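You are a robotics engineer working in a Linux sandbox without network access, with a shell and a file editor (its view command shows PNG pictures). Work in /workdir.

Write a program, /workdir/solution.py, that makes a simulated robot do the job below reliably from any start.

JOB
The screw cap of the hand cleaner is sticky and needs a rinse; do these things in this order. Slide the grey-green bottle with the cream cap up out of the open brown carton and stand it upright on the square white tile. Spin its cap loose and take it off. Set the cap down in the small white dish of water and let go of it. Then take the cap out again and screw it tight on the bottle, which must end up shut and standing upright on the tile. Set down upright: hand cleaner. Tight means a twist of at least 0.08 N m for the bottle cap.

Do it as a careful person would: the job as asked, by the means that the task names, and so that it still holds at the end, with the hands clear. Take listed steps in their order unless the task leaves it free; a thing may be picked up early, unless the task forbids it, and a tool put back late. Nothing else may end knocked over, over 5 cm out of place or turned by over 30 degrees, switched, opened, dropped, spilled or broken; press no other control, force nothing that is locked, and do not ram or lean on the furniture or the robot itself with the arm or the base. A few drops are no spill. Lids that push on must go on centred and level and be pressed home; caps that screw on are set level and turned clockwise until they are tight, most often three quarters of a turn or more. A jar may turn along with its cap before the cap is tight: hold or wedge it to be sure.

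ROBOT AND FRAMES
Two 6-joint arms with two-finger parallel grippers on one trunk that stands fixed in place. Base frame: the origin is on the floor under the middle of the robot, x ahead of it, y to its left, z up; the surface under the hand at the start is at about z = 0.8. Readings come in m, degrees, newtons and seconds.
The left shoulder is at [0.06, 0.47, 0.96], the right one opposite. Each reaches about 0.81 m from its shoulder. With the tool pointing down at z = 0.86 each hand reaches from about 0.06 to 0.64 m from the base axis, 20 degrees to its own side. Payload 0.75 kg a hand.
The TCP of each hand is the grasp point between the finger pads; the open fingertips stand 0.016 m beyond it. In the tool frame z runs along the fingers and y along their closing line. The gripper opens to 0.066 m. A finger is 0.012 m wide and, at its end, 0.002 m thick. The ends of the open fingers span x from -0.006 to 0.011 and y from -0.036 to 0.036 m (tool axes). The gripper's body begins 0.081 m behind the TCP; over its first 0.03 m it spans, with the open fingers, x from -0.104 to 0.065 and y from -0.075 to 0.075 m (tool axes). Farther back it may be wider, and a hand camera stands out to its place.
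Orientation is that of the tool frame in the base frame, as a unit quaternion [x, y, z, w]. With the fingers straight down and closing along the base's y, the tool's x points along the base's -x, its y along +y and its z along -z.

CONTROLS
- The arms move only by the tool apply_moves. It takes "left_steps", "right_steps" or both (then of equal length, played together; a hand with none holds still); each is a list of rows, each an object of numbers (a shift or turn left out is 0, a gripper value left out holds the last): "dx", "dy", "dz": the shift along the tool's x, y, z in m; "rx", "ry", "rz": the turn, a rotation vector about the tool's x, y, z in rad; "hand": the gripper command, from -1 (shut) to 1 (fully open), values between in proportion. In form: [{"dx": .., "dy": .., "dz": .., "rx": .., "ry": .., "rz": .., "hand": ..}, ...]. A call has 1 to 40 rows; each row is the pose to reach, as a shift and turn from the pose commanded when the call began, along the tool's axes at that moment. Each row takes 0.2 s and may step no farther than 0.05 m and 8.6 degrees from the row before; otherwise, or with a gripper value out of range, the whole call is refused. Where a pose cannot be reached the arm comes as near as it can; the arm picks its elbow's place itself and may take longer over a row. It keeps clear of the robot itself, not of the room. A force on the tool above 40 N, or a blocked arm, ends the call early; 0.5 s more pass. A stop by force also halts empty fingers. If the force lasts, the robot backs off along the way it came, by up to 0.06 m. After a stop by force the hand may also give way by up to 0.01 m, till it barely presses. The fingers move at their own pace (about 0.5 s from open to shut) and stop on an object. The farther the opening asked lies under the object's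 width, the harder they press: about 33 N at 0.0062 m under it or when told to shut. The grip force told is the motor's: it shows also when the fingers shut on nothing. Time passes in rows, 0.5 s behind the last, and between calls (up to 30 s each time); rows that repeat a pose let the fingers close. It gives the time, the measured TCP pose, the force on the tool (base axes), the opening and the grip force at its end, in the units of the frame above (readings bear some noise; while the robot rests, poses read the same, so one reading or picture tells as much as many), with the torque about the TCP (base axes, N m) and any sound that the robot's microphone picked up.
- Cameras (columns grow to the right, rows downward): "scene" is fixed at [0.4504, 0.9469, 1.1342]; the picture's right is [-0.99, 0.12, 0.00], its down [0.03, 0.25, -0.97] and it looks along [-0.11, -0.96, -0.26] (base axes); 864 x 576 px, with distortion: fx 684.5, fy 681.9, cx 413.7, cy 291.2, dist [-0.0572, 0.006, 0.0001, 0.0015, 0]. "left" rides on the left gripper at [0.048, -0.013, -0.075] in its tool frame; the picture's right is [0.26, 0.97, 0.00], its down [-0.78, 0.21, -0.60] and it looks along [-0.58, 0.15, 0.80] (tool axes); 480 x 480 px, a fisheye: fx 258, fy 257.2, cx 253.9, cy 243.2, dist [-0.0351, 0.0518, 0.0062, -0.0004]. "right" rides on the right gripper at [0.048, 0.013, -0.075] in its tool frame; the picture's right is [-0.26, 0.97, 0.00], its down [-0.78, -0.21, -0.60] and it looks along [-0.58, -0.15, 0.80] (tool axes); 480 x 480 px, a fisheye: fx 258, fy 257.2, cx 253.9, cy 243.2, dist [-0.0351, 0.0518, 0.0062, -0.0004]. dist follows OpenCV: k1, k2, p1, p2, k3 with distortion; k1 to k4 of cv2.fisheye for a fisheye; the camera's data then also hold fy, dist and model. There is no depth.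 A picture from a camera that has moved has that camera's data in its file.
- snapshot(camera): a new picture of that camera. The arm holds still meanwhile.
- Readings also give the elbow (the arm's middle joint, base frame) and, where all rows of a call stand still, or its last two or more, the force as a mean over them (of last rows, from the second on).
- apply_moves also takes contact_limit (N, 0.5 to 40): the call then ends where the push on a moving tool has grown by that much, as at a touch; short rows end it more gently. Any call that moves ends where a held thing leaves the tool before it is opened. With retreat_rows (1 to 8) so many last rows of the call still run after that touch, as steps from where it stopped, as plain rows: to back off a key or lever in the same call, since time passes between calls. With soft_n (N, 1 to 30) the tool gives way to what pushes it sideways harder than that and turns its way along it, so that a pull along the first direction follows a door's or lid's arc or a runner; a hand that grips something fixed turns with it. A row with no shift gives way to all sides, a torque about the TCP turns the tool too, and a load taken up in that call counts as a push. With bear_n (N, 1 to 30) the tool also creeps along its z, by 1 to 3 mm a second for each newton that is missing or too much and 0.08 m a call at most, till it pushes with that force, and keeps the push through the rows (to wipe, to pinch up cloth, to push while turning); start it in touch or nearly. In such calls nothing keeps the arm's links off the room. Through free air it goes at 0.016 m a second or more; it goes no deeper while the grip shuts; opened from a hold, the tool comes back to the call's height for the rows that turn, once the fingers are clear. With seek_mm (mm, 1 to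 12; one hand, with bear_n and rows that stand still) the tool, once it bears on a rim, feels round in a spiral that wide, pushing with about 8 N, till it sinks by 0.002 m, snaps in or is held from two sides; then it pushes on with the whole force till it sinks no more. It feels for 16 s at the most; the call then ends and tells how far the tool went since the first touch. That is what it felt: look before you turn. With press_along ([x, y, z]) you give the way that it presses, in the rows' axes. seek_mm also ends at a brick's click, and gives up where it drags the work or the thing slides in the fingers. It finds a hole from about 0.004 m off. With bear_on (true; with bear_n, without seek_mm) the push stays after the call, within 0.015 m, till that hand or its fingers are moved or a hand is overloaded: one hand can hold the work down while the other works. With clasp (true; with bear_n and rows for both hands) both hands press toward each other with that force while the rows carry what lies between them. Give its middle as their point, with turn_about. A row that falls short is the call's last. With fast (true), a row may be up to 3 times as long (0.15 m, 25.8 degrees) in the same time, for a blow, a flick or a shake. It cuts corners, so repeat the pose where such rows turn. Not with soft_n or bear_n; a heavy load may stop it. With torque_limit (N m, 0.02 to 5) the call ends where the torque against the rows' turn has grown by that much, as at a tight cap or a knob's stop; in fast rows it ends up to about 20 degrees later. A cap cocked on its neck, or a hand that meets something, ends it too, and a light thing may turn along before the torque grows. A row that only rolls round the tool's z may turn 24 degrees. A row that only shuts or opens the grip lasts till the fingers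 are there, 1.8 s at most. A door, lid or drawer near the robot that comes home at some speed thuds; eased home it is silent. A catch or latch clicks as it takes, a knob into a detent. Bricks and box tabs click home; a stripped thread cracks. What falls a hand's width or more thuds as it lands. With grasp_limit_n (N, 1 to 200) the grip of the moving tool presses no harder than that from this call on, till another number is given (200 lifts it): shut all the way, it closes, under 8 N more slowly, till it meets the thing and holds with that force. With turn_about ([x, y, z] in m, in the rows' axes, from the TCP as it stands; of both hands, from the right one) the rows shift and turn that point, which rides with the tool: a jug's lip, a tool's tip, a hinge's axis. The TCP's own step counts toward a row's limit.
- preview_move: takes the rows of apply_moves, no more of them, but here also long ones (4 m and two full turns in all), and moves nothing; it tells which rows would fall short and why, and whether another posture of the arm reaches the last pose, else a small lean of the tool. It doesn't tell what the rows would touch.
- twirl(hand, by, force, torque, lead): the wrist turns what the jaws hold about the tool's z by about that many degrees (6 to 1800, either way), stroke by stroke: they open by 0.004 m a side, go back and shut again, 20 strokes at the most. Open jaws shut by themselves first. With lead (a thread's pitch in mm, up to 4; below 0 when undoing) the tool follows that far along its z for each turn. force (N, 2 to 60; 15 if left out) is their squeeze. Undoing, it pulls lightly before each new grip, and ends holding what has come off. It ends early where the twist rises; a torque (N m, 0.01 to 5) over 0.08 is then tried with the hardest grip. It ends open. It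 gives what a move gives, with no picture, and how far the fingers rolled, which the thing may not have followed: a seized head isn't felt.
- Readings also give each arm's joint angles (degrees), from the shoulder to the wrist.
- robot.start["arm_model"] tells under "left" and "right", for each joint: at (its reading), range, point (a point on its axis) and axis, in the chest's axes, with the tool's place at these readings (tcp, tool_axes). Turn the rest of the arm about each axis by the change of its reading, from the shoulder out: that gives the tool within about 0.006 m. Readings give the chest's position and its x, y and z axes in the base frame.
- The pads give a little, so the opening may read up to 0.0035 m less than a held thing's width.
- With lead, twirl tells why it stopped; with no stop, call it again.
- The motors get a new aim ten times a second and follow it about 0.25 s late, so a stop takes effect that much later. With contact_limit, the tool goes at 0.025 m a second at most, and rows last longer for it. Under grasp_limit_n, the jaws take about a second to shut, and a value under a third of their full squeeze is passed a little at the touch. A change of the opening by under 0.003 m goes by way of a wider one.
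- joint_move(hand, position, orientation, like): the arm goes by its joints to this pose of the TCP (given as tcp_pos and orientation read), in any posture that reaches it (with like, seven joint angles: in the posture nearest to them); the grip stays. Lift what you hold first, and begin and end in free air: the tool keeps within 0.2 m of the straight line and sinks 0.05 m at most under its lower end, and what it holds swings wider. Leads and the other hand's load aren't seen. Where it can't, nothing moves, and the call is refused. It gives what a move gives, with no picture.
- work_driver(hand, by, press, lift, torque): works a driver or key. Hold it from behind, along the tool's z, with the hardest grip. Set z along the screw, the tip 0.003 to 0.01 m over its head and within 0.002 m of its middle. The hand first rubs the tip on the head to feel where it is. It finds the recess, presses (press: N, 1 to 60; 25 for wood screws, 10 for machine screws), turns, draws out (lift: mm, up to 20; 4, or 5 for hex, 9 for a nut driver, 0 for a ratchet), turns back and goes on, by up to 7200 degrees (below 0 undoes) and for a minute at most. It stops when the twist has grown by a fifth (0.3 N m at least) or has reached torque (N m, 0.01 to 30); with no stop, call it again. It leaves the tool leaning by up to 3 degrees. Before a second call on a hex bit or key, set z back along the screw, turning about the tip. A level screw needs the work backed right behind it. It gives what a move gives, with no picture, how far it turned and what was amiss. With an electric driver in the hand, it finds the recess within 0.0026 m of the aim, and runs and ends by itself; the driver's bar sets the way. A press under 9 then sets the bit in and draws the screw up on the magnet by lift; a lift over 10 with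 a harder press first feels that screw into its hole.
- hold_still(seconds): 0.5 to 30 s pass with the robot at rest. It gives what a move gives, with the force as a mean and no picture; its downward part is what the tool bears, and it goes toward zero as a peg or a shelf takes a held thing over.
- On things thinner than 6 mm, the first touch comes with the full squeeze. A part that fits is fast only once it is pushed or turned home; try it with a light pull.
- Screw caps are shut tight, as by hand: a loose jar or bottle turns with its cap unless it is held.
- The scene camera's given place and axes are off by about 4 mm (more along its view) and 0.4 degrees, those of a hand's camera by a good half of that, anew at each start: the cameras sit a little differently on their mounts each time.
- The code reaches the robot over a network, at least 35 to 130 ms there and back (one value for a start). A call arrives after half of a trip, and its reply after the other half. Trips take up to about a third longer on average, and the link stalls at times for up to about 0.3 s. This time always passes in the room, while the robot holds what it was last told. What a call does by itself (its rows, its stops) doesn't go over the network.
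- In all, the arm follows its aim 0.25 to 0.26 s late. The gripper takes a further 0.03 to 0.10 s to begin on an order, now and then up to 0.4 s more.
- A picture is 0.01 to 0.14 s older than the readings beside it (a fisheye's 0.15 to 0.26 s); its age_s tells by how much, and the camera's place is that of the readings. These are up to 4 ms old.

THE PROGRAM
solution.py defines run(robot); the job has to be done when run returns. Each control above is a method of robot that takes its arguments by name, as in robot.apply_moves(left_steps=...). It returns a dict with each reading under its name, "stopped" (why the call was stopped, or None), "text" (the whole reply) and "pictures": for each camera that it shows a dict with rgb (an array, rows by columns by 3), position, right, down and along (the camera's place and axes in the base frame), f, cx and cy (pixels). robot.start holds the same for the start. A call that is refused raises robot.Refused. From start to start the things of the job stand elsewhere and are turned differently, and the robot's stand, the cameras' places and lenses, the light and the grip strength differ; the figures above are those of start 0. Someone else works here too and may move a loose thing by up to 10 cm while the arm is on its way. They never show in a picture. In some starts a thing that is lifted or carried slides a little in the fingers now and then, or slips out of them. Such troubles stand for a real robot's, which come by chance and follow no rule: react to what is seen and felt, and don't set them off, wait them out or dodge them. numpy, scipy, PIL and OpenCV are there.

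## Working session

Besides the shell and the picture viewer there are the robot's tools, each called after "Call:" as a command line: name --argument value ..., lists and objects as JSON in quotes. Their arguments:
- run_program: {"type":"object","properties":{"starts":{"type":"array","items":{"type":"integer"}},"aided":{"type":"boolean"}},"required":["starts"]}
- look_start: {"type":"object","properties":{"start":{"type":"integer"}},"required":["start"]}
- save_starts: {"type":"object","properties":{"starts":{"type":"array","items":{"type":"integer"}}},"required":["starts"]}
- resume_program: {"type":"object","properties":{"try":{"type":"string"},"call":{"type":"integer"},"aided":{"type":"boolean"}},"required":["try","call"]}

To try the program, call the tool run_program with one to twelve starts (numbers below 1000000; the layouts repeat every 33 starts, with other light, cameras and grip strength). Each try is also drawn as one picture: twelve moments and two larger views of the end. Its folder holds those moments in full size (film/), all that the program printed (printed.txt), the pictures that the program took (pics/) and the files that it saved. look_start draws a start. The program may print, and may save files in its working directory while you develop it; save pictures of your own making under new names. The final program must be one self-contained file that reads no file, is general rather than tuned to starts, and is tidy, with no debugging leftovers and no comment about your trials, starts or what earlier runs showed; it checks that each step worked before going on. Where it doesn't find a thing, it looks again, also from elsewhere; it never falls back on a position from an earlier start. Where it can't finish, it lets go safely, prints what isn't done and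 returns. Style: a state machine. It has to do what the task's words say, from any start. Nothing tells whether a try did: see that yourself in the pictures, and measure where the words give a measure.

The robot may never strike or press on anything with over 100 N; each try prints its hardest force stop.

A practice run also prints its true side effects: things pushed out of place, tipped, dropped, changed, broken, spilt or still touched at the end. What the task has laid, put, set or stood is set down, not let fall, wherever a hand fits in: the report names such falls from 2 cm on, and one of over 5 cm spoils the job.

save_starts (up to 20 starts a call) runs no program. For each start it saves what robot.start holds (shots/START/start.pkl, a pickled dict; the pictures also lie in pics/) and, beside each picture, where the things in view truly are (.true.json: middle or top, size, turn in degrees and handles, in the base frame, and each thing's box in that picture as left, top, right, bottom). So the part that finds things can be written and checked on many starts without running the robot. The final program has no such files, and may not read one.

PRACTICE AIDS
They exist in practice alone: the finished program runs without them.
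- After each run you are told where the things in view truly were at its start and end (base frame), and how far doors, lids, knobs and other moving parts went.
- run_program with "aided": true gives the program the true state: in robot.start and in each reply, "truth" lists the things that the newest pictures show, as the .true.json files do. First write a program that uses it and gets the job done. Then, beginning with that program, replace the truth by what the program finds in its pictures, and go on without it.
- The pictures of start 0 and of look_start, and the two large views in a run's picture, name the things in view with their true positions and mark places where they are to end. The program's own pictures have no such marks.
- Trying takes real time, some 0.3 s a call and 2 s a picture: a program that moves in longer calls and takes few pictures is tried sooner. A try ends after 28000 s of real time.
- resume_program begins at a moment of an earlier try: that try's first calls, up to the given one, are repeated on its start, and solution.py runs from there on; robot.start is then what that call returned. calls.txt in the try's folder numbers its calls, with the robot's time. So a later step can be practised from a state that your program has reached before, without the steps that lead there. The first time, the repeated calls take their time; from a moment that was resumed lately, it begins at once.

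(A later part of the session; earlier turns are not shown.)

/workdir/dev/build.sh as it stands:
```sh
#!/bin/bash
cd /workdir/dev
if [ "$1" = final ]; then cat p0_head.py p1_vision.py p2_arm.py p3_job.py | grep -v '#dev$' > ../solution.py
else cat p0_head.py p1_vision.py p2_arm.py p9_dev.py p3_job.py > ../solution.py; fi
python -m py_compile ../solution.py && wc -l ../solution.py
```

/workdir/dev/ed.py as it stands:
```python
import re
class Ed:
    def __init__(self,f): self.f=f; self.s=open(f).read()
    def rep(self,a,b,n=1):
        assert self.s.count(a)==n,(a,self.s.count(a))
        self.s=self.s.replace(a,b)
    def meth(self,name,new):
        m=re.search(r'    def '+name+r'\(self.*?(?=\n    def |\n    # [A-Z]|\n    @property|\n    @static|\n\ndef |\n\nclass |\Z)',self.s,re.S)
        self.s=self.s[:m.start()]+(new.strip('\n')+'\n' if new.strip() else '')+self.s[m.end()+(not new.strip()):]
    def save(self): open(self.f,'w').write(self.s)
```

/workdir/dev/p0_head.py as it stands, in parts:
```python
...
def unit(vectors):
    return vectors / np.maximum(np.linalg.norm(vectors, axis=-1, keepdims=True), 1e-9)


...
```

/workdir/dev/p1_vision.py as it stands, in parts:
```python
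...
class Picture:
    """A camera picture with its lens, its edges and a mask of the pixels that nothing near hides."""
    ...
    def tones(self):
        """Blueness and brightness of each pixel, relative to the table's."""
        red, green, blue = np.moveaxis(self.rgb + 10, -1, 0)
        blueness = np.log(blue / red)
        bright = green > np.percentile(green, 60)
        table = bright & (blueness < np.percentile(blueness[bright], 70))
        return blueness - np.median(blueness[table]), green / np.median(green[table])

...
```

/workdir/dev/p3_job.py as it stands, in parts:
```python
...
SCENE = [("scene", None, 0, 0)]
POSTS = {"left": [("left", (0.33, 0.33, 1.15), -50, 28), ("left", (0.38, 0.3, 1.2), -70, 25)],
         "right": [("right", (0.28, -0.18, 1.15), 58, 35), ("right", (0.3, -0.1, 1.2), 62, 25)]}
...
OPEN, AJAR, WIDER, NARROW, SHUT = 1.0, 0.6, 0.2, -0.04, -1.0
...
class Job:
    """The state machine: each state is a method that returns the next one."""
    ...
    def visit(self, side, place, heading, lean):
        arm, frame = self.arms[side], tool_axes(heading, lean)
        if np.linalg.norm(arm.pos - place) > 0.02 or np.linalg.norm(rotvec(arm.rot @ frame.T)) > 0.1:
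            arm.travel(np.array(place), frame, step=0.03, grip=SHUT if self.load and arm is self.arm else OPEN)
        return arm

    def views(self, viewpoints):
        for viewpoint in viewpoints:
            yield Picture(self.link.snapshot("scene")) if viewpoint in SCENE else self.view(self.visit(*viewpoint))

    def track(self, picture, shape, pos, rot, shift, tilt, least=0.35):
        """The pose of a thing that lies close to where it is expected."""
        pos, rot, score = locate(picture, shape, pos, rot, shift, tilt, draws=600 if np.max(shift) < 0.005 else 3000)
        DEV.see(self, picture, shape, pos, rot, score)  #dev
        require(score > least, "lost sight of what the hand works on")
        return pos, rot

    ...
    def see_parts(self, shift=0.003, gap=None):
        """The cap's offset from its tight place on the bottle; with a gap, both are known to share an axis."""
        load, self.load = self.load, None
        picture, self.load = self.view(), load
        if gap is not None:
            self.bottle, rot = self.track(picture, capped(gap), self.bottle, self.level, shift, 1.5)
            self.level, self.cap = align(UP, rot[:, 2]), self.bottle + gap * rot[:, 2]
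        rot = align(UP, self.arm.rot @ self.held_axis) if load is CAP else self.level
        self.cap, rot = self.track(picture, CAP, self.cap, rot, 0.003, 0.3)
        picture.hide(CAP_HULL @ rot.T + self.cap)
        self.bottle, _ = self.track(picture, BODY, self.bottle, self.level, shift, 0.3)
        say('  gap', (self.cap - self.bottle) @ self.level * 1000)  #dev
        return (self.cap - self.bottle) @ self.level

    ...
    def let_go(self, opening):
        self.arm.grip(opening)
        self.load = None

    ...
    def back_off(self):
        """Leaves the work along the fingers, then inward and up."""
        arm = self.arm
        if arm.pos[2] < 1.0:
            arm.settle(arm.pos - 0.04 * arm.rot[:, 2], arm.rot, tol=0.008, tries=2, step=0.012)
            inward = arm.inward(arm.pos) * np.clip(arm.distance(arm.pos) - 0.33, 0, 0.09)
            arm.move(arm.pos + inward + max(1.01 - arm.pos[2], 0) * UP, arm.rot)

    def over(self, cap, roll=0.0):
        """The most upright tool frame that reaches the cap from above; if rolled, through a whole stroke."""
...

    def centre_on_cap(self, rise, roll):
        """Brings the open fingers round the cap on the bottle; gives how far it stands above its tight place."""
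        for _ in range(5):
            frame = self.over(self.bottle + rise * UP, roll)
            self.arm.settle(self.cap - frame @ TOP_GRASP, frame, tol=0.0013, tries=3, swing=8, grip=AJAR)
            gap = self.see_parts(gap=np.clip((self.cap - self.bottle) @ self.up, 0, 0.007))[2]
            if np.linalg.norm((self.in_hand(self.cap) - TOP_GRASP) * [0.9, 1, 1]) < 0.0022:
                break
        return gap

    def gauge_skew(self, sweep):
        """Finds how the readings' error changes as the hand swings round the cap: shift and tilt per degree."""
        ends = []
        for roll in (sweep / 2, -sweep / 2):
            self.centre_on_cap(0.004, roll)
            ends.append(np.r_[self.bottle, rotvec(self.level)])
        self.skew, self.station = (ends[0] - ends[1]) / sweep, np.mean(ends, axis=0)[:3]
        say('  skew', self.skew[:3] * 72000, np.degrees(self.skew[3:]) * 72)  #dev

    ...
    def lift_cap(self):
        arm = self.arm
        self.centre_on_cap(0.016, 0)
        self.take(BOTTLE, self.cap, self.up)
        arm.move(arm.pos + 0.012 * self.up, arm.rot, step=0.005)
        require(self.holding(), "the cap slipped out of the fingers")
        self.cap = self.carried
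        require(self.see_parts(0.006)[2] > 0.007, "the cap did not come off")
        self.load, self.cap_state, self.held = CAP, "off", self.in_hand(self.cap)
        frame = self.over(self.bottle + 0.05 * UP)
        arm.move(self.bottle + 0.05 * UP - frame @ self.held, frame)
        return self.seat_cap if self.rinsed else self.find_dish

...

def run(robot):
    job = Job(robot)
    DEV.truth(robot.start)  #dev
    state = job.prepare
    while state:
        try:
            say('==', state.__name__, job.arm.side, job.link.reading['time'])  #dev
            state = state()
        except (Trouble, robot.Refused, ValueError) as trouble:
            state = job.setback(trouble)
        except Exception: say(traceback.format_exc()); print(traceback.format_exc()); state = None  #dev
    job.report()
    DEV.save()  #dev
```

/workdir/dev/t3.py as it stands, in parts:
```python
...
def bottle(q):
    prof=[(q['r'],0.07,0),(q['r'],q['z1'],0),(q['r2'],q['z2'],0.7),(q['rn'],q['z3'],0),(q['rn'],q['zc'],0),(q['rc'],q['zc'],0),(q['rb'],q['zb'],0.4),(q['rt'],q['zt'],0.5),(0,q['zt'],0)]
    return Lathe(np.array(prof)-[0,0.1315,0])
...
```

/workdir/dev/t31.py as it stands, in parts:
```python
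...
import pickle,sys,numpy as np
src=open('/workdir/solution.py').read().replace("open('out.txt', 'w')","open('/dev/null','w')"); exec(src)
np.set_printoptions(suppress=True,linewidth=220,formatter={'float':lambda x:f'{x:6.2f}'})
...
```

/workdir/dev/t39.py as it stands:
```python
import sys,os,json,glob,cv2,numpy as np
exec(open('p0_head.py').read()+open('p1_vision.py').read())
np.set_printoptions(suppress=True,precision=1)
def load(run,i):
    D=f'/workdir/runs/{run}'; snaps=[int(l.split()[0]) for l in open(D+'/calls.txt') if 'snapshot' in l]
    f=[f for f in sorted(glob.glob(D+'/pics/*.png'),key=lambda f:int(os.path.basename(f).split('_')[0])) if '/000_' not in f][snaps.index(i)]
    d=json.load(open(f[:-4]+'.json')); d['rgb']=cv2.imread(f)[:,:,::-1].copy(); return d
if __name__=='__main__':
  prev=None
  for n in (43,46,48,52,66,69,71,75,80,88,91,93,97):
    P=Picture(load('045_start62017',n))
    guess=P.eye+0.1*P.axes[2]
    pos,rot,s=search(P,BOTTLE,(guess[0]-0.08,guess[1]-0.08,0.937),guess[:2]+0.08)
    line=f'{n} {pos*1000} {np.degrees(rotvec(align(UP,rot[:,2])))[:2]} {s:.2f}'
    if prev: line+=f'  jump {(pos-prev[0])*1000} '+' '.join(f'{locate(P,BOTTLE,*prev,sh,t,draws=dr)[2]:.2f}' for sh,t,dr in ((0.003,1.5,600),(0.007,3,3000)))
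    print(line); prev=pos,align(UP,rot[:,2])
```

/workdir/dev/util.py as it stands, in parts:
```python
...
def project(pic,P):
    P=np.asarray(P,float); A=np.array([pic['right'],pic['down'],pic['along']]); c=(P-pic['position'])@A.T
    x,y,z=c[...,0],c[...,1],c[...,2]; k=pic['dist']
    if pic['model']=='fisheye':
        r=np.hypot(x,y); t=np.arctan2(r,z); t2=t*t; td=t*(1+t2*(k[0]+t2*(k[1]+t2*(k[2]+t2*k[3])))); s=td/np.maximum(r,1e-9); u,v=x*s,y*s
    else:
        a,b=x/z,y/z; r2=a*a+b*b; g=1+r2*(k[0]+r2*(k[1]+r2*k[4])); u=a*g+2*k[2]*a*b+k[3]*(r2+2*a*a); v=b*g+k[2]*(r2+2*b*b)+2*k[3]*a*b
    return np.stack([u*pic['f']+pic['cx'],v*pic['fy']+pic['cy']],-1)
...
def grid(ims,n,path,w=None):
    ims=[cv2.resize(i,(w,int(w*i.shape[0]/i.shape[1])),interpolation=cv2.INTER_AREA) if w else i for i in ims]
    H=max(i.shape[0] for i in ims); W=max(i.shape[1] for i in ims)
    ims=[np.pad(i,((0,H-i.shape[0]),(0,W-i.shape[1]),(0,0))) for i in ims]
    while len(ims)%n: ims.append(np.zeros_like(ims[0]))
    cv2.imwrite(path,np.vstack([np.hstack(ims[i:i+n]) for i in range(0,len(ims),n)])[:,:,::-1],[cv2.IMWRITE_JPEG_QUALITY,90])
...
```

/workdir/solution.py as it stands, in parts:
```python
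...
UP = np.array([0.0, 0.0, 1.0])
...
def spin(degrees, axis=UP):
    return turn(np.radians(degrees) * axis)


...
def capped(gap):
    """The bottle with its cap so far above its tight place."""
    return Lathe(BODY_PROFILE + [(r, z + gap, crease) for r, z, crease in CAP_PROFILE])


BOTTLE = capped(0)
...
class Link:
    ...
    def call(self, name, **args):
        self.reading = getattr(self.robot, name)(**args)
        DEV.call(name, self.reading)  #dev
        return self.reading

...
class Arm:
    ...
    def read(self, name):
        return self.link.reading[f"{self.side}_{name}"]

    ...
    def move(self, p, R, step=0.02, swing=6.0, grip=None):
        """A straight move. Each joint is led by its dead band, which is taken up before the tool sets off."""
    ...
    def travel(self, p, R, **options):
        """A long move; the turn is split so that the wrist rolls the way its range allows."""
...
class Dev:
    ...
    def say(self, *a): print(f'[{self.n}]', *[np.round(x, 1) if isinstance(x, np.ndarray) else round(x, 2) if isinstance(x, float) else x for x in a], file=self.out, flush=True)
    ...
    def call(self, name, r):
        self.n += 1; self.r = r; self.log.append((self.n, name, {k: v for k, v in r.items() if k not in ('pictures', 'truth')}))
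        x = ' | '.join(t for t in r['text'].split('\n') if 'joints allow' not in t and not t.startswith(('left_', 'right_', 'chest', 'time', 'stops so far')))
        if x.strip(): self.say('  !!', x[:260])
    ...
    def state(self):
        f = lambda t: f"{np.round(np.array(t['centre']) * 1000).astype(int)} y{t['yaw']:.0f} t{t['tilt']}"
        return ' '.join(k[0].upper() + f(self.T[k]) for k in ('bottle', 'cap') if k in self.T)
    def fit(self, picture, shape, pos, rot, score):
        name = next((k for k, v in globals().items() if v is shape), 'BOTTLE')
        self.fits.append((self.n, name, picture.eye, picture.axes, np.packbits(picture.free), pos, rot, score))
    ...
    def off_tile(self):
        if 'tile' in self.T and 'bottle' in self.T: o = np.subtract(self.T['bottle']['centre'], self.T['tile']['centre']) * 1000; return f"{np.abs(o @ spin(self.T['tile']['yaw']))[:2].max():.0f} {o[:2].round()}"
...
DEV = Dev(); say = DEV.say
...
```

View /workdir/v/a.jpg

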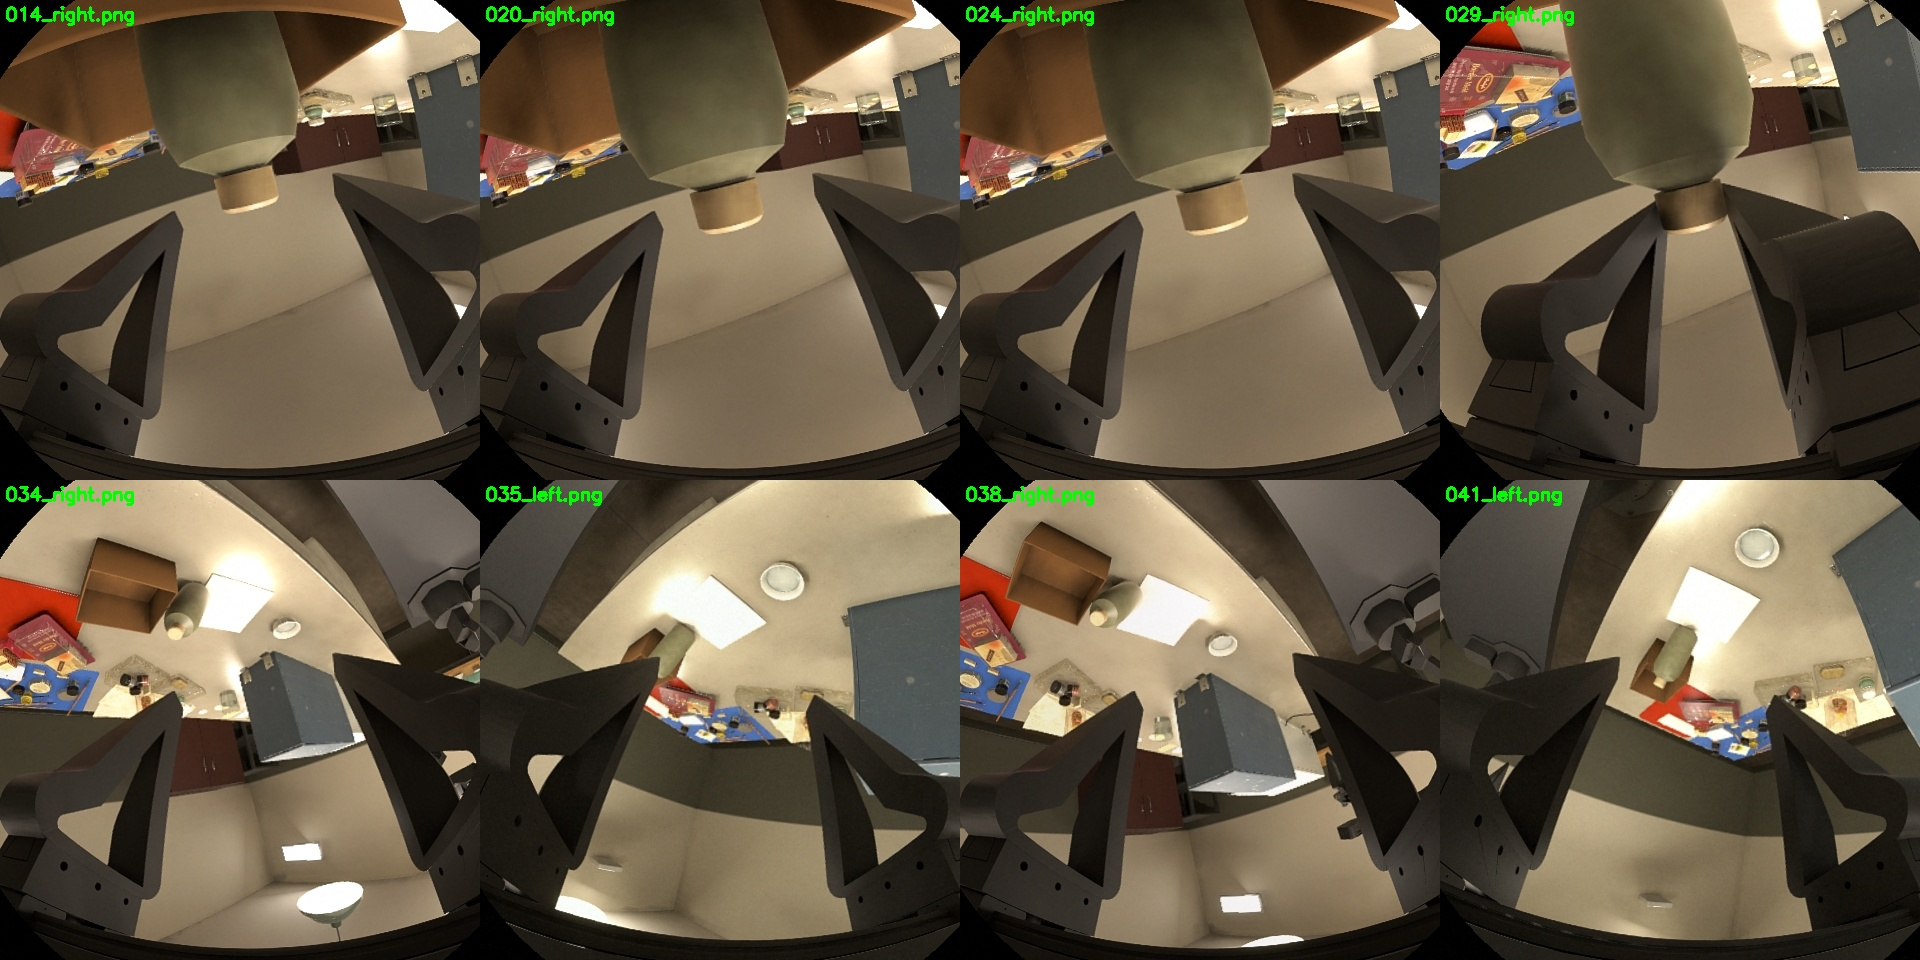

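```bash
cd /workdir/dev; mkdir -p bak10; cp p?_*.py bak10/
python - <<'E'
import json,glob
T=json.load(open(sorted(glob.glob('/workdir/shots/0/pics/*scene*.true.json'))[0]))
T=T if isinstance(T,list) else T.get('things',T.get('truth',T))
for t in (T if isinstance(T,list) else T.values()):
    if isinstance(t,dict) and any(k in t.get('name','') for k in ('bottle','carton','tile','dish','cabinet')): print({k:v for k,v in t.items() if k!='box'})
E
python - <<'E'
from ed import Ed
e=Ed('p3_job.py')
e.rep('''self.track(picture, capped(gap), self.bottle, self.level, shift, 1.5)''','''self.track(picture, capped(gap), self.bottle, self.level, shift, 500 * shift)''')
e.rep('''    def centre_on_cap(self, rise, roll):''','''    def centre_on_cap(self, rise, roll, first_shift=0.003):''')
e.rep('''        for _ in range(5):
            frame = self.over(self.bottle + rise * UP, roll)''','''        for shift in [first_shift] + [0.003] * 4:
            frame = self.over(self.bottle + rise * UP, roll)''')
e.rep('''self.see_parts(gap=np.clip((self.cap - self.bottle) @ self.up, 0, 0.007))[2]''','''self.see_parts(shift, np.clip((self.cap - self.bottle) @ self.up, 0, 0.007))[2]''')
e.rep('''            self.centre_on_cap(0.004, roll)
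''','''            self.centre_on_cap(0.004, roll, 0.006)
''')
e.rep('''        self.centre_on_cap(0.016, 0)
''','''        self.centre_on_cap(0.016, 0, 0.005)
''')
e.save()
E
cat > mk_drop.sh <<'E'
#!/bin/bash
# mk_drop.sh MODE STOP : practice build in which the first carry lets the bottle fall
cd /workdir/dev; ./build.sh >/dev/null
python - "$1" "$2" <<'PY'
import sys
mode,stop=sys.argv[1:]
s=open('/workdir/solution.py').read()
s=s.replace("def run(robot):\n",f'''class Job(Job):
    dropped = False
    def stand_bottle(self):
        if self.dropped: return super().stand_bottle()
        self.dropped = True; arm = self.arm
        rnd = np.random.default_rng(int(abs(self.link.robot.start['left_tcp_pos'][0]) * 1e4) + int(self.link.robot.start['pictures']['scene']['f'] * 10))
        spot = np.r_[self.spot[:2], self.bottle[2] + 0.002]; frame = arm.rot; goal = spot - frame @ self.held + self.lift * UP; p0 = arm.pos
        if '{mode}' == 'high':
            f = rnd.uniform(0.25, 0.8); say('DROP', f)
            arm.move(p0 + f * (goal - p0), frame)
            try: arm.move(p0 + (f + 0.25) * (goal - p0), frame, grip=OPEN)
            except Trouble: pass
        else:
            h = rnd.uniform(0, 360); say('TOPPLE', h); d = spin(h)[:, 0]
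            arm.move(goal, frame); arm.move(goal - (self.lift + 0.004) * UP, frame); self.let_go(OPEN)
            arm.move(arm.pos + 0.03 * UP - 0.02 * frame[:, 2], frame)
            f2 = self.over(spot + 0.03 * UP); arm.travel(spot + 0.05 * UP - 0.035 * d, f2, grip=SHUT)
            arm.move(spot + 0.006 * UP - 0.035 * d, f2); arm.move(spot + 0.0 * UP + 0.06 * d, f2); arm.move(arm.pos + 0.07 * UP, f2)
        self.load = None; self.freed = True; self.link.call('hold_still', seconds=2)
        self.back_off()
        return self.shoot if '{stop}' == 'shoot' else self.survey
    def shoot(self):
        self.visit(*POSTS["right"][0]), self.visit(*POSTS["left"][0])
        for p in self.views([POSTS['left'][0], POSTS['right'][0], POSTS['left'][1], POSTS['right'][1]] + SCENE): DEV.fit(p, BOTTLE, None, None, 0)
        say(DEV.state(), DEV.T.get('carton'))
    def face_bottle(self):
        say('END', DEV.state(), DEV.off_tile())
        return super().face_bottle() if '{stop}' == 'all' else None
def run(robot):
''')
open('/workdir/solution.py','w').write(s)
PY
python -m py_compile ../solution.py
E
chmod +x mk_drop.sh; ./mk_drop.sh high shoot
```

```text
{'name': 'hand cleaner bottle', 'centre': [0.495, -0.012, 0.869], 'size': [0.062, 0.062, 0.13], 'yaw': 66.0, 'tilt': 0, 'foot_top_z': [0.804, 0.934]}
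{'name': 'baking tile', 'top': [0.411, 0.249, 0.805], 'size': [0.14, 0.14], 'yaw': 98.0}
{'name': 'bottle cap', 'centre': [0.495, -0.012, 0.936], 'size': [0.025, 0.025, 0.015], 'yaw': 66.0, 'tilt': 0, 'foot_top_z': [0.928, 0.943]}
{'name': 'mixing dish', 'top': [0.513, 0.398, 0.804], 'size': [0.04, 0.04], 'yaw': -135.0}
{'name': 'baking tile', 'centre': [0.411, 0.249, 0.803], 'size': [0.15, 0.15, 0.006], 'yaw': 98.0, 'tilt': 0, 'foot_top_z': [0.8, 0.806]}
{'name': 'mixing dish', 'centre': [0.513, 0.398, 0.813], 'size': [0.072, 0.07, 0.027], 'yaw': -135.0, 'tilt': 0, 'foot_top_z': [0.8, 0.827]}
{'name': 'open carton', 'centre': [0.5, -0.02, 0.842], 'size': [0.14, 0.11, 0.085], 'yaw': 90.0, 'tilt': 0, 'foot_top_z': [0.8, 0.885]}
```

Call:
run_program --starts '[0,1,2,3,4,5,6,7,8,9]' --aided true

```text
start 0: the program ran to its end; ended at 52 s after 30 calls; force stops 0; side effects: cleaner bottle tipped; floor carton was pushed out of place; picture: runs/046_start0/film.png
truly, at the start (base frame, m): hand cleaner bottle middle [0.495, -0.012, 0.869], turned 66.0 degrees; baking tile top [0.411, 0.249, 0.805], turned 98.0 degrees; bottle cap middle [0.495, -0.012, 0.936], turned 66.0 degrees; mixing dish top [0.513, 0.398, 0.804], turned -135.0 degrees; baking tile middle [0.411, 0.249, 0.803], turned 98.0 degrees; mixing dish middle [0.513, 0.398, 0.813], turned -135.0 degrees; open carton middle [0.5, -0.02, 0.842], turned 90.0 degrees
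truly, at the end (base frame, m): hand cleaner bottle middle [0.494, 0.068, 0.831], turned 20.0 degrees; baking tile top [0.411, 0.249, 0.805], turned 98.0 degrees; bottle cap middle [0.517, 0.005, 0.831], turned 20.0 degrees; mixing dish top [0.513, 0.398, 0.804], turned -135.0 degrees; baking tile middle [0.411, 0.249, 0.803], turned 98.0 degrees; open carton middle [0.512, -0.109, 0.842], turned 92.0 degrees; mixing dish middle [0.513, 0.398, 0.813], turned -135.0 degrees
Not done: standing the bottle on the tile, rinsing the cap.

start 1: the program ran to its end; ended at 47 s after 28 calls; force stops 0; side effects: cleaner bottle tipped; floor carton was pushed out of place; cleaner bottle/cap was dropped, not set down; picture: runs/046_start1/film.png
truly, at the start (base frame, m): hand cleaner bottle middle [0.495, -0.112, 0.869], turned 66.0 degrees; baking tile top [0.421, 0.102, 0.805], turned -132.0 degrees; bottle cap middle [0.495, -0.112, 0.936], turned 66.0 degrees; mixing dish top [0.507, 0.289, 0.804], turned -39.0 degrees; open carton middle [0.5, -0.12, 0.842], turned 90.0 degrees; baking tile middle [0.421, 0.102, 0.803], turned -132.0 degrees; mixing dish middle [0.507, 0.289, 0.813], turned -39.0 degrees; top left small parts cabinet drawer middle [0.65, 0.38, 1.048], slid to 0.0 (shut 0.0, open 0.125); second left small parts cabinet drawer middle [0.65, 0.38, 0.975], slid to 0.0 (shut 0.0, open 0.125); marbled clay charm middle [0.649, 0.38, 0.96], turned 180.0 degrees; third left small parts cabinet drawer middle [0.65, 0.38, 0.902], slid to 0.0 (shut 0.0, open 0.125); clay mould pack middle [0.724, -0.242, 0.824], turned -43.0 degrees; marbled clay charm middle [0.649, 0.38, 0.887], turned 140.0 degrees; melamine board middle [0.692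, -0.363, 0.802], turned 89.0 degrees
truly, at the end (base frame, m): hand cleaner bottle middle [0.545, -0.034, 0.831], turned 59.0 degrees; baking tile top [0.421, 0.102, 0.805], turned -132.0 degrees; bottle cap middle [0.602, -0.069, 0.831], turned 59.0 degrees; mixing dish top [0.507, 0.289, 0.804], turned -39.0 degrees; top left small parts cabinet drawer middle [0.65, 0.38, 1.048], slid to 0.0 (shut 0.0, open 0.125); second left small parts cabinet drawer middle [0.65, 0.38, 0.975], slid to 0.0 (shut 0.0, open 0.125); marbled clay charm middle [0.649, 0.38, 0.96], turned 180.0 degrees; third left small parts cabinet drawer middle [0.65, 0.38, 0.902], slid to 0.0 (shut 0.0, open 0.125); mixing dish middle [0.507, 0.289, 0.813], turned -39.0 degrees; marbled clay charm middle [0.649, 0.38, 0.887], turned 140.0 degrees; open carton middle [0.513, -0.174, 0.842], turned 86.0 degrees; baking tile middle [0.421, 0.102, 0.803], turned -132.0 degrees
truly, parts that move: top left small parts cabinet drawer slides from 0 (shut) to 125 (open) mm: 0 at the start, 0 to 0 on the way, 0 at the end; second left small parts cabinet drawer slides from 0 (shut) to 125 (open) mm: 0 at the start, 0 to 0 on the way, 0 at the end; third left small parts cabinet drawer slides from 0 (shut) to 125 (open) mm: 0 at the start, 0 to 0 on the way, 0 at the end
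Not done: standing the bottle on the tile, rinsing the cap.

start 2: the program ran to its end; ended at 49 s after 28 calls; force stops 0; side effects: cleaner bottle tipped; picture: runs/046_start2/film.png
truly, at the start (base frame, m): hand cleaner bottle middle [0.495, -0.112, 0.869], turned 66.0 degrees; baking tile top [0.397, 0.109, 0.805], turned -142.0 degrees; bottle cap middle [0.495, -0.112, 0.936], turned 66.0 degrees; mixing dish top [0.458, 0.288, 0.804], turned -109.0 degrees; baking tile middle [0.397, 0.109, 0.803], turned -142.0 degrees; mixing dish middle [0.458, 0.288, 0.813], turned -109.0 degrees; open carton middle [0.5, -0.12, 0.842], turned 90.0 degrees
truly, at the end (base frame, m): hand cleaner bottle middle [0.56, -0.011, 0.831], turned 86.0 degrees; baking tile top [0.397, 0.109, 0.805], turned -142.0 degrees; bottle cap middle [0.627, -0.015, 0.831], turned 86.0 degrees; mixing dish top [0.458, 0.288, 0.804], turned -109.0 degrees; top left small parts cabinet drawer middle [0.65, 0.38, 1.048], slid to 0.0 (shut 0.0, open 0.125); top second small parts cabinet drawer middle [0.65, 0.477, 1.048], slid to 0.0 (shut 0.0, open 0.125); second left small parts cabinet drawer middle [0.65, 0.38, 0.975], slid to 0.0 (shut 0.0, open 0.125); marbled clay charm middle [0.649, 0.38, 0.96], turned 180.0 degrees; second second small parts cabinet drawer middle [0.65, 0.477, 0.975], slid to 0.0 (shut 0.0, open 0.125); mixing dish middle [0.458, 0.288, 0.813], turned -109.0 degrees; marbled clay charm middle [0.649, 0.477, 0.96], turned -170.0 degrees; third left small parts cabinet drawer middle [0.65, 0.38, 0.902], slid to 0.0 (shut 0.0, open 0.125); top third small parts cabinet drawer middle [0.65, 0.574, 1.048], slid to 0.0 (shut 0.0,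 open 0.125); marbled clay charm middle [0.649, 0.38, 0.887], turned 140.0 degrees; third second small parts cabinet drawer middle [0.65, 0.477, 0.902], slid to 0.0 (shut 0.0, open 0.125); open carton middle [0.501, -0.121, 0.842], turned 89.0 degrees
truly, parts that move: top left small parts cabinet drawer slides from 0 (shut) to 125 (open) mm: 0 at the start, 0 to 0 on the way, 0 at the end; top second small parts cabinet drawer slides from 0 (shut) to 125 (open) mm: 0 at the start, 0 to 0 on the way, 0 at the end; second left small parts cabinet drawer slides from 0 (shut) to 125 (open) mm: 0 at the start, 0 to 0 on the way, 0 at the end; second second small parts cabinet drawer slides from 0 (shut) to 125 (open) mm: 0 at the start, 0 to 0 on the way, 0 at the end; third left small parts cabinet drawer slides from 0 (shut) to 125 (open) mm: 0 at the start, 0 to 0 on the way, 0 at the end; top third small parts cabinet drawer slides from 0 (shut) to 125 (open) mm: 0 at the start, 0 to 0 on the way, 0 at the end; third second small parts cabinet drawer slides from 0 (shut) to 125 (open) mm: 0 at the start, 0 to 0 on the way, 0 at the end
Not done: standing the bottle on the tile, rinsing the cap.

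start 3: the program ran to its end; ended at 53 s after 31 calls; force stops 0; side effects: cleaner bottle tipped; cleaner bottle/cap was dropped, not set down; picture: runs/046_start3/film.png
truly, at the start (base frame, m): hand cleaner bottle middle [0.495, -0.012, 0.869], turned 66.0 degrees; baking tile top [0.386, 0.167, 0.805], turned -9.0 degrees; bottle cap middle [0.495, -0.012, 0.936], turned 66.0 degrees; mixing dish top [0.435, 0.325, 0.804], turned -29.0 degrees; open carton middle [0.5, -0.02, 0.842], turned 90.0 degrees; baking tile middle [0.386, 0.167, 0.803], turned -9.0 degrees; mixing dish middle [0.435, 0.325, 0.813], turned -29.0 degrees; clay mould pack middle [0.724, -0.142, 0.824], turned -43.0 degrees
truly, at the end (base frame, m): hand cleaner bottle middle [0.423, 0.188, 0.837], turned 9.0 degrees; baking tile top [0.386, 0.167, 0.805], turned -9.0 degrees; bottle cap middle [0.412, 0.254, 0.837], turned 9.0 degrees; mixing dish top [0.435, 0.325, 0.804], turned -29.0 degrees; mixing dish middle [0.435, 0.325, 0.813], turned -29.0 degrees; open carton middle [0.5, -0.02, 0.842], turned 90.0 degrees; baking tile middle [0.386, 0.167, 0.803], turned -9.0 degrees
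Not done: standing the bottle on the tile, rinsing the cap.

start 4: the program ran to its end; ended at 50 s after 30 calls; force stops 0; side effects: cleaner bottle/cap was dropped, not set down; picture: runs/046_start4/film.png
truly, at the start (base frame, m): hand cleaner bottle middle [0.495, -0.112, 0.869], turned 66.0 degrees; baking tile top [0.487, 0.075, 0.805], turned 12.0 degrees; bottle cap middle [0.495, -0.112, 0.936], turned 66.0 degrees; mixing dish top [0.46, 0.246, 0.804], turned 79.0 degrees; open carton middle [0.5, -0.12, 0.842], turned 90.0 degrees; baking tile middle [0.487, 0.075, 0.803], turned 12.0 degrees; mixing dish middle [0.46, 0.246, 0.813], turned 79.0 degrees; top left small parts cabinet drawer middle [0.65, 0.38, 1.048], slid to 0.0 (shut 0.0, open 0.125); second left small parts cabinet drawer middle [0.65, 0.38, 0.975], slid to 0.0 (shut 0.0, open 0.125); marbled clay charm middle [0.649, 0.38, 0.96], turned 180.0 degrees; clay mould pack middle [0.724, -0.242, 0.824], turned -43.0 degrees; third left small parts cabinet drawer middle [0.65, 0.38, 0.902], slid to 0.0 (shut 0.0, open 0.125); melamine board middle [0.692, -0.363, 0.802], turned 89.0 degrees
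truly, at the end (base frame, m): hand cleaner bottle middle [0.488, -0.018, 0.869], turned 58.0 degrees; baking tile top [0.487, 0.075, 0.805], turned 12.0 degrees; bottle cap middle [0.49, -0.03, 0.935], turned 58.0 degrees; mixing dish top [0.46, 0.246, 0.804], turned 79.0 degrees; top left small parts cabinet drawer middle [0.65, 0.38, 1.048], slid to 0.0 (shut 0.0, open 0.125); second left small parts cabinet drawer middle [0.65, 0.38, 0.975], slid to 0.0 (shut 0.0, open 0.125); marbled clay charm middle [0.649, 0.38, 0.96], turned 180.0 degrees; mixing dish middle [0.46, 0.246, 0.813], turned 79.0 degrees; third left small parts cabinet drawer middle [0.65, 0.38, 0.902], slid to 0.0 (shut 0.0, open 0.125); open carton middle [0.504, -0.133, 0.842], turned 89.0 degrees
truly, parts that move: top left small parts cabinet drawer slides from 0 (shut) to 125 (open) mm: 0 at the start, 0 to 0 on the way, 0 at the end; second left small parts cabinet drawer slides from 0 (shut) to 125 (open) mm: 0 at the start, 0 to 0 on the way, 0 at the end; third left small parts cabinet drawer slides from 0 (shut) to 125 (open) mm: 0 at the start, 0 to 0 on the way, 0 at the end
Not done: standing the bottle on the tile, rinsing the cap.

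start 5: the program ran to its end; ended at 52 s after 32 calls; force stops 0; side effects: none; picture: runs/046_start5/film.png
truly, at the start (base frame, m): hand cleaner bottle middle [0.495, -0.062, 0.869], turned 66.0 degrees; baking tile top [0.374, 0.108, 0.805], turned 180.0 degrees; bottle cap middle [0.495, -0.062, 0.936], turned 66.0 degrees; mixing dish top [0.543, 0.208, 0.804], turned 22.0 degrees; baking tile middle [0.374, 0.108, 0.803], turned 180.0 degrees; mixing dish middle [0.543, 0.208, 0.813], turned 22.0 degrees; open carton middle [0.5, -0.07, 0.842], turned 90.0 degrees
truly, at the end (base frame, m): hand cleaner bottle middle [0.463, -0.009, 0.95], turned 64.0 degrees; baking tile top [0.374, 0.108, 0.805], turned 180.0 degrees; bottle cap middle [0.463, -0.009, 1.017], turned 64.0 degrees; mixing dish top [0.543, 0.208, 0.804], turned 22.0 degrees; mixing dish middle [0.543, 0.208, 0.813], turned 22.0 degrees; open carton middle [0.5, -0.069, 0.842], turned 89.0 degrees; baking tile middle [0.374, 0.108, 0.803], turned 180.0 degrees
Not done: standing the bottle on the tile, rinsing the cap.

start 6: the program ran to its end; ended at 59 s after 34 calls; force stops 0; side effects: cleaner bottle tipped; floor carton was pushed out of place; picture: runs/046_start6/film.png
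truly, at the start (base frame, m): hand cleaner bottle middle [0.495, -0.062, 0.869], turned 66.0 degrees; baking tile top [0.534, 0.125, 0.805], turned -142.0 degrees; bottle cap middle [0.495, -0.062, 0.936], turned 66.0 degrees; mixing dish top [0.445, 0.316, 0.804], turned -102.0 degrees; open carton middle [0.5, -0.07, 0.842], turned 90.0 degrees; mixing dish middle [0.445, 0.316, 0.813], turned -102.0 degrees; baking tile middle [0.534, 0.125, 0.803], turned -142.0 degrees
truly, at the end (base frame, m): hand cleaner bottle middle [0.578, 0.0, 0.833], turned 43.0 degrees; baking tile top [0.534, 0.125, 0.805], turned -142.0 degrees; bottle cap middle [0.624, -0.049, 0.829], turned 43.0 degrees; mixing dish top [0.445, 0.316, 0.804], turned -102.0 degrees; top left small parts cabinet drawer middle [0.65, 0.43, 1.048], slid to 0.0 (shut 0.0, open 0.125); second left small parts cabinet drawer middle [0.65, 0.43, 0.975], slid to 0.0 (shut 0.0, open 0.125); mixing dish middle [0.445, 0.316, 0.813], turned -102.0 degrees; open carton middle [0.493, -0.147, 0.842], turned 70.0 degrees; third left small parts cabinet drawer middle [0.65, 0.43, 0.902], slid to 0.0 (shut 0.0, open 0.125)
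truly, parts that move: top left small parts cabinet drawer slides from 0 (shut) to 125 (open) mm: 0 at the start, 0 to 0 on the way, 0 at the end; second left small parts cabinet drawer slides from 0 (shut) to 125 (open) mm: 0 at the start, 0 to 0 on the way, 0 at the end; third left small parts cabinet drawer slides from 0 (shut) to 125 (open) mm: 0 at the start, 0 to 0 on the way, 0 at the end; bottom left small parts cabinet drawer slides from 0 (shut) to 125 (open) mm: 0 at the start, 0 to 0 on the way, 0 at the end
Not done: standing the bottle on the tile, rinsing the cap.

start 7: the program ran to its end; ended at 51 s after 31 calls; force stops 0; side effects: cleaner bottle tipped; cleaner bottle/cap was dropped, not set down; picture: runs/046_start7/film.png
truly, at the start (base frame, m): hand cleaner bottle middle [0.495, -0.062, 0.869], turned 66.0 degrees; baking tile top [0.424, 0.121, 0.805], turned -22.0 degrees; bottle cap middle [0.495, -0.062, 0.936], turned 66.0 degrees; mixing dish top [0.422, 0.394, 0.804], turned 99.0 degrees; open carton middle [0.5, -0.07, 0.842], turned 90.0 degrees; baking tile middle [0.424, 0.121, 0.803], turned -22.0 degrees; mixing dish middle [0.422, 0.394, 0.813], turned 99.0 degrees
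truly, at the end (base frame, m): hand cleaner bottle middle [0.482, -0.087, 0.863], turned 50.0 degrees; baking tile top [0.424, 0.121, 0.805], turned -22.0 degrees; bottle cap middle [0.482, -0.144, 0.898], turned 50.0 degrees; mixing dish top [0.422, 0.394, 0.804], turned 99.0 degrees; top left small parts cabinet drawer middle [0.65, 0.43, 1.048], slid to 0.0 (shut 0.0, open 0.125); second left small parts cabinet drawer middle [0.65, 0.43, 0.975], slid to 0.0 (shut 0.0, open 0.125); marbled clay charm middle [0.649, 0.43, 0.96], turned 180.0 degrees; mixing dish middle [0.422, 0.394, 0.813], turned 99.0 degrees; open carton middle [0.5, -0.078, 0.842], turned 89.0 degrees; baking tile middle [0.424, 0.121, 0.803], turned -22.0 degrees
truly, parts that move: top left small parts cabinet drawer slides from 0 (shut) to 125 (open) mm: 0 at the start, 0 to 0 on the way, 0 at the end; second left small parts cabinet drawer slides from 0 (shut) to 125 (open) mm: 0 at the start, 0 to 0 on the way, 0 at the end
Not done: standing the bottle on the tile, rinsing the cap.

start 8: the program ran to its end; ended at 54 s after 32 calls; force stops 0; side effects: cleaner bottle tipped; picture: runs/046_start8/film.png
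truly, at the start (base frame, m): hand cleaner bottle middle [0.495, -0.062, 0.869], turned 66.0 degrees; baking tile top [0.516, 0.119, 0.805], turned -112.0 degrees; bottle cap middle [0.495, -0.062, 0.936], turned 66.0 degrees; mixing dish top [0.531, 0.298, 0.804], turned 104.0 degrees; open carton middle [0.5, -0.07, 0.842], turned 90.0 degrees; baking tile middle [0.516, 0.119, 0.803], turned -112.0 degrees; mixing dish middle [0.531, 0.298, 0.813], turned 104.0 degrees
truly, at the end (base frame, m): hand cleaner bottle middle [0.51, -0.101, 0.863], turned 50.0 degrees; baking tile top [0.516, 0.119, 0.805], turned -112.0 degrees; bottle cap middle [0.508, -0.158, 0.899], turned 51.0 degrees; mixing dish top [0.531, 0.298, 0.804], turned 104.0 degrees; top left small parts cabinet drawer middle [0.65, 0.43, 1.048], slid to 0.0 (shut 0.0, open 0.125); second left small parts cabinet drawer middle [0.65, 0.43, 0.975], slid to 0.0 (shut 0.0, open 0.125); open carton middle [0.499, -0.09, 0.842], turned 89.0 degrees; mixing dish middle [0.531, 0.298, 0.813], turned 104.0 degrees; third left small parts cabinet drawer middle [0.65, 0.43, 0.902], slid to 0.0 (shut 0.0, open 0.125)
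truly, parts that move: top left small parts cabinet drawer slides from 0 (shut) to 125 (open) mm: 0 at the start, 0 to 0 on the way, 0 at the end; second left small parts cabinet drawer slides from 0 (shut) to 125 (open) mm: 0 at the start, 0 to 0 on the way, 0 at the end; third left small parts cabinet drawer slides from 0 (shut) to 125 (open) mm: 0 at the start, 0 to 0 on the way, 0 at the end
Not done: standing the bottle on the tile, rinsing the cap.

start 9: the program ran to its end; ended at 55 s after 32 calls; force stops 0; side effects: cleaner bottle tipped; cleaner bottle/cap was dropped, not set down; picture: runs/046_start9/film.png
truly, at the start (base frame, m): hand cleaner bottle middle [0.495, -0.062, 0.869], turned 66.0 degrees; baking tile top [0.41, 0.145, 0.805], turned 89.0 degrees; bottle cap middle [0.495, -0.062, 0.936], turned 66.0 degrees; mixing dish top [0.405, 0.319, 0.804], turned -160.0 degrees; baking tile middle [0.41, 0.145, 0.803], turned 89.0 degrees; mixing dish middle [0.405, 0.319, 0.813], turned -160.0 degrees; open carton middle [0.5, -0.07, 0.842], turned 90.0 degrees
truly, at the end (base frame, m): hand cleaner bottle middle [0.477, 0.029, 0.833], turned 21.0 degrees; baking tile top [0.41, 0.145, 0.805], turned 89.0 degrees; bottle cap middle [0.504, -0.032, 0.828], turned 21.0 degrees; mixing dish top [0.405, 0.319, 0.804], turned -160.0 degrees; mixing dish middle [0.405, 0.319, 0.813], turned -160.0 degrees; open carton middle [0.512, -0.114, 0.842], turned 95.0 degrees; baking tile middle [0.41, 0.145, 0.803], turned 89.0 degrees
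Not done: standing the bottle on the tile, rinsing the cap.
```

```bash
cd /workdir/dev; cat > t40.py <<'E'
from t39 import *
import pickle
from util import grid
def cases(pattern):
    for D in sorted(glob.glob('/workdir/runs/'+pattern),key=lambda d:int(d.split('start')[1])):
        log,fits=pickle.load(open(D+'/log.pkl','rb'))
        T=[e for e in log if e[1].startswith('snap')][-1][2]['truth']
        c,b=np.array(T['cap']['centre']),np.array(T['bottle']['centre'])
        for f in fits[-5:]:
            P=Picture(load(os.path.basename(D),f[0])); P.eye=f[2]; P.free=np.unpackbits(f[4])[:P.free.size].reshape(P.free.shape)
            yield os.path.basename(D),f[0],P,c,unit(c-b)
if __name__=='__main__':
    ims=[];ms=[]
    for k,(run,n,P,c,a) in enumerate(cases('046*')):
        if k%5 in (0,1) and k//5 in (0,2,3,6,7,9):
            u,v=P.project(c-0.06*a).astype(int); u,v=np.clip([u,v],100,380)
            bl,br=P.tones(); r,g,b=np.moveaxis(P.rgb+10,-1,0); gr=np.log(g*g/r/b)/2; w=np.log(g/r); tab=(np.abs(bl)<0.03)&(np.abs(br-1)<0.3); w-=np.median(w[tab])
            m=np.dstack([np.clip(128+w*1200,0,255)]*3).astype(np.uint8)
            ims+=[cv2.resize(x[v-100:v+100,u-100:u+100],(240,240)) for x in (P.data['rgb'],m)]
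    grid(ims,8,'/workdir/v/a.jpg')
E
python t40.py
```

```text
(no output)
```

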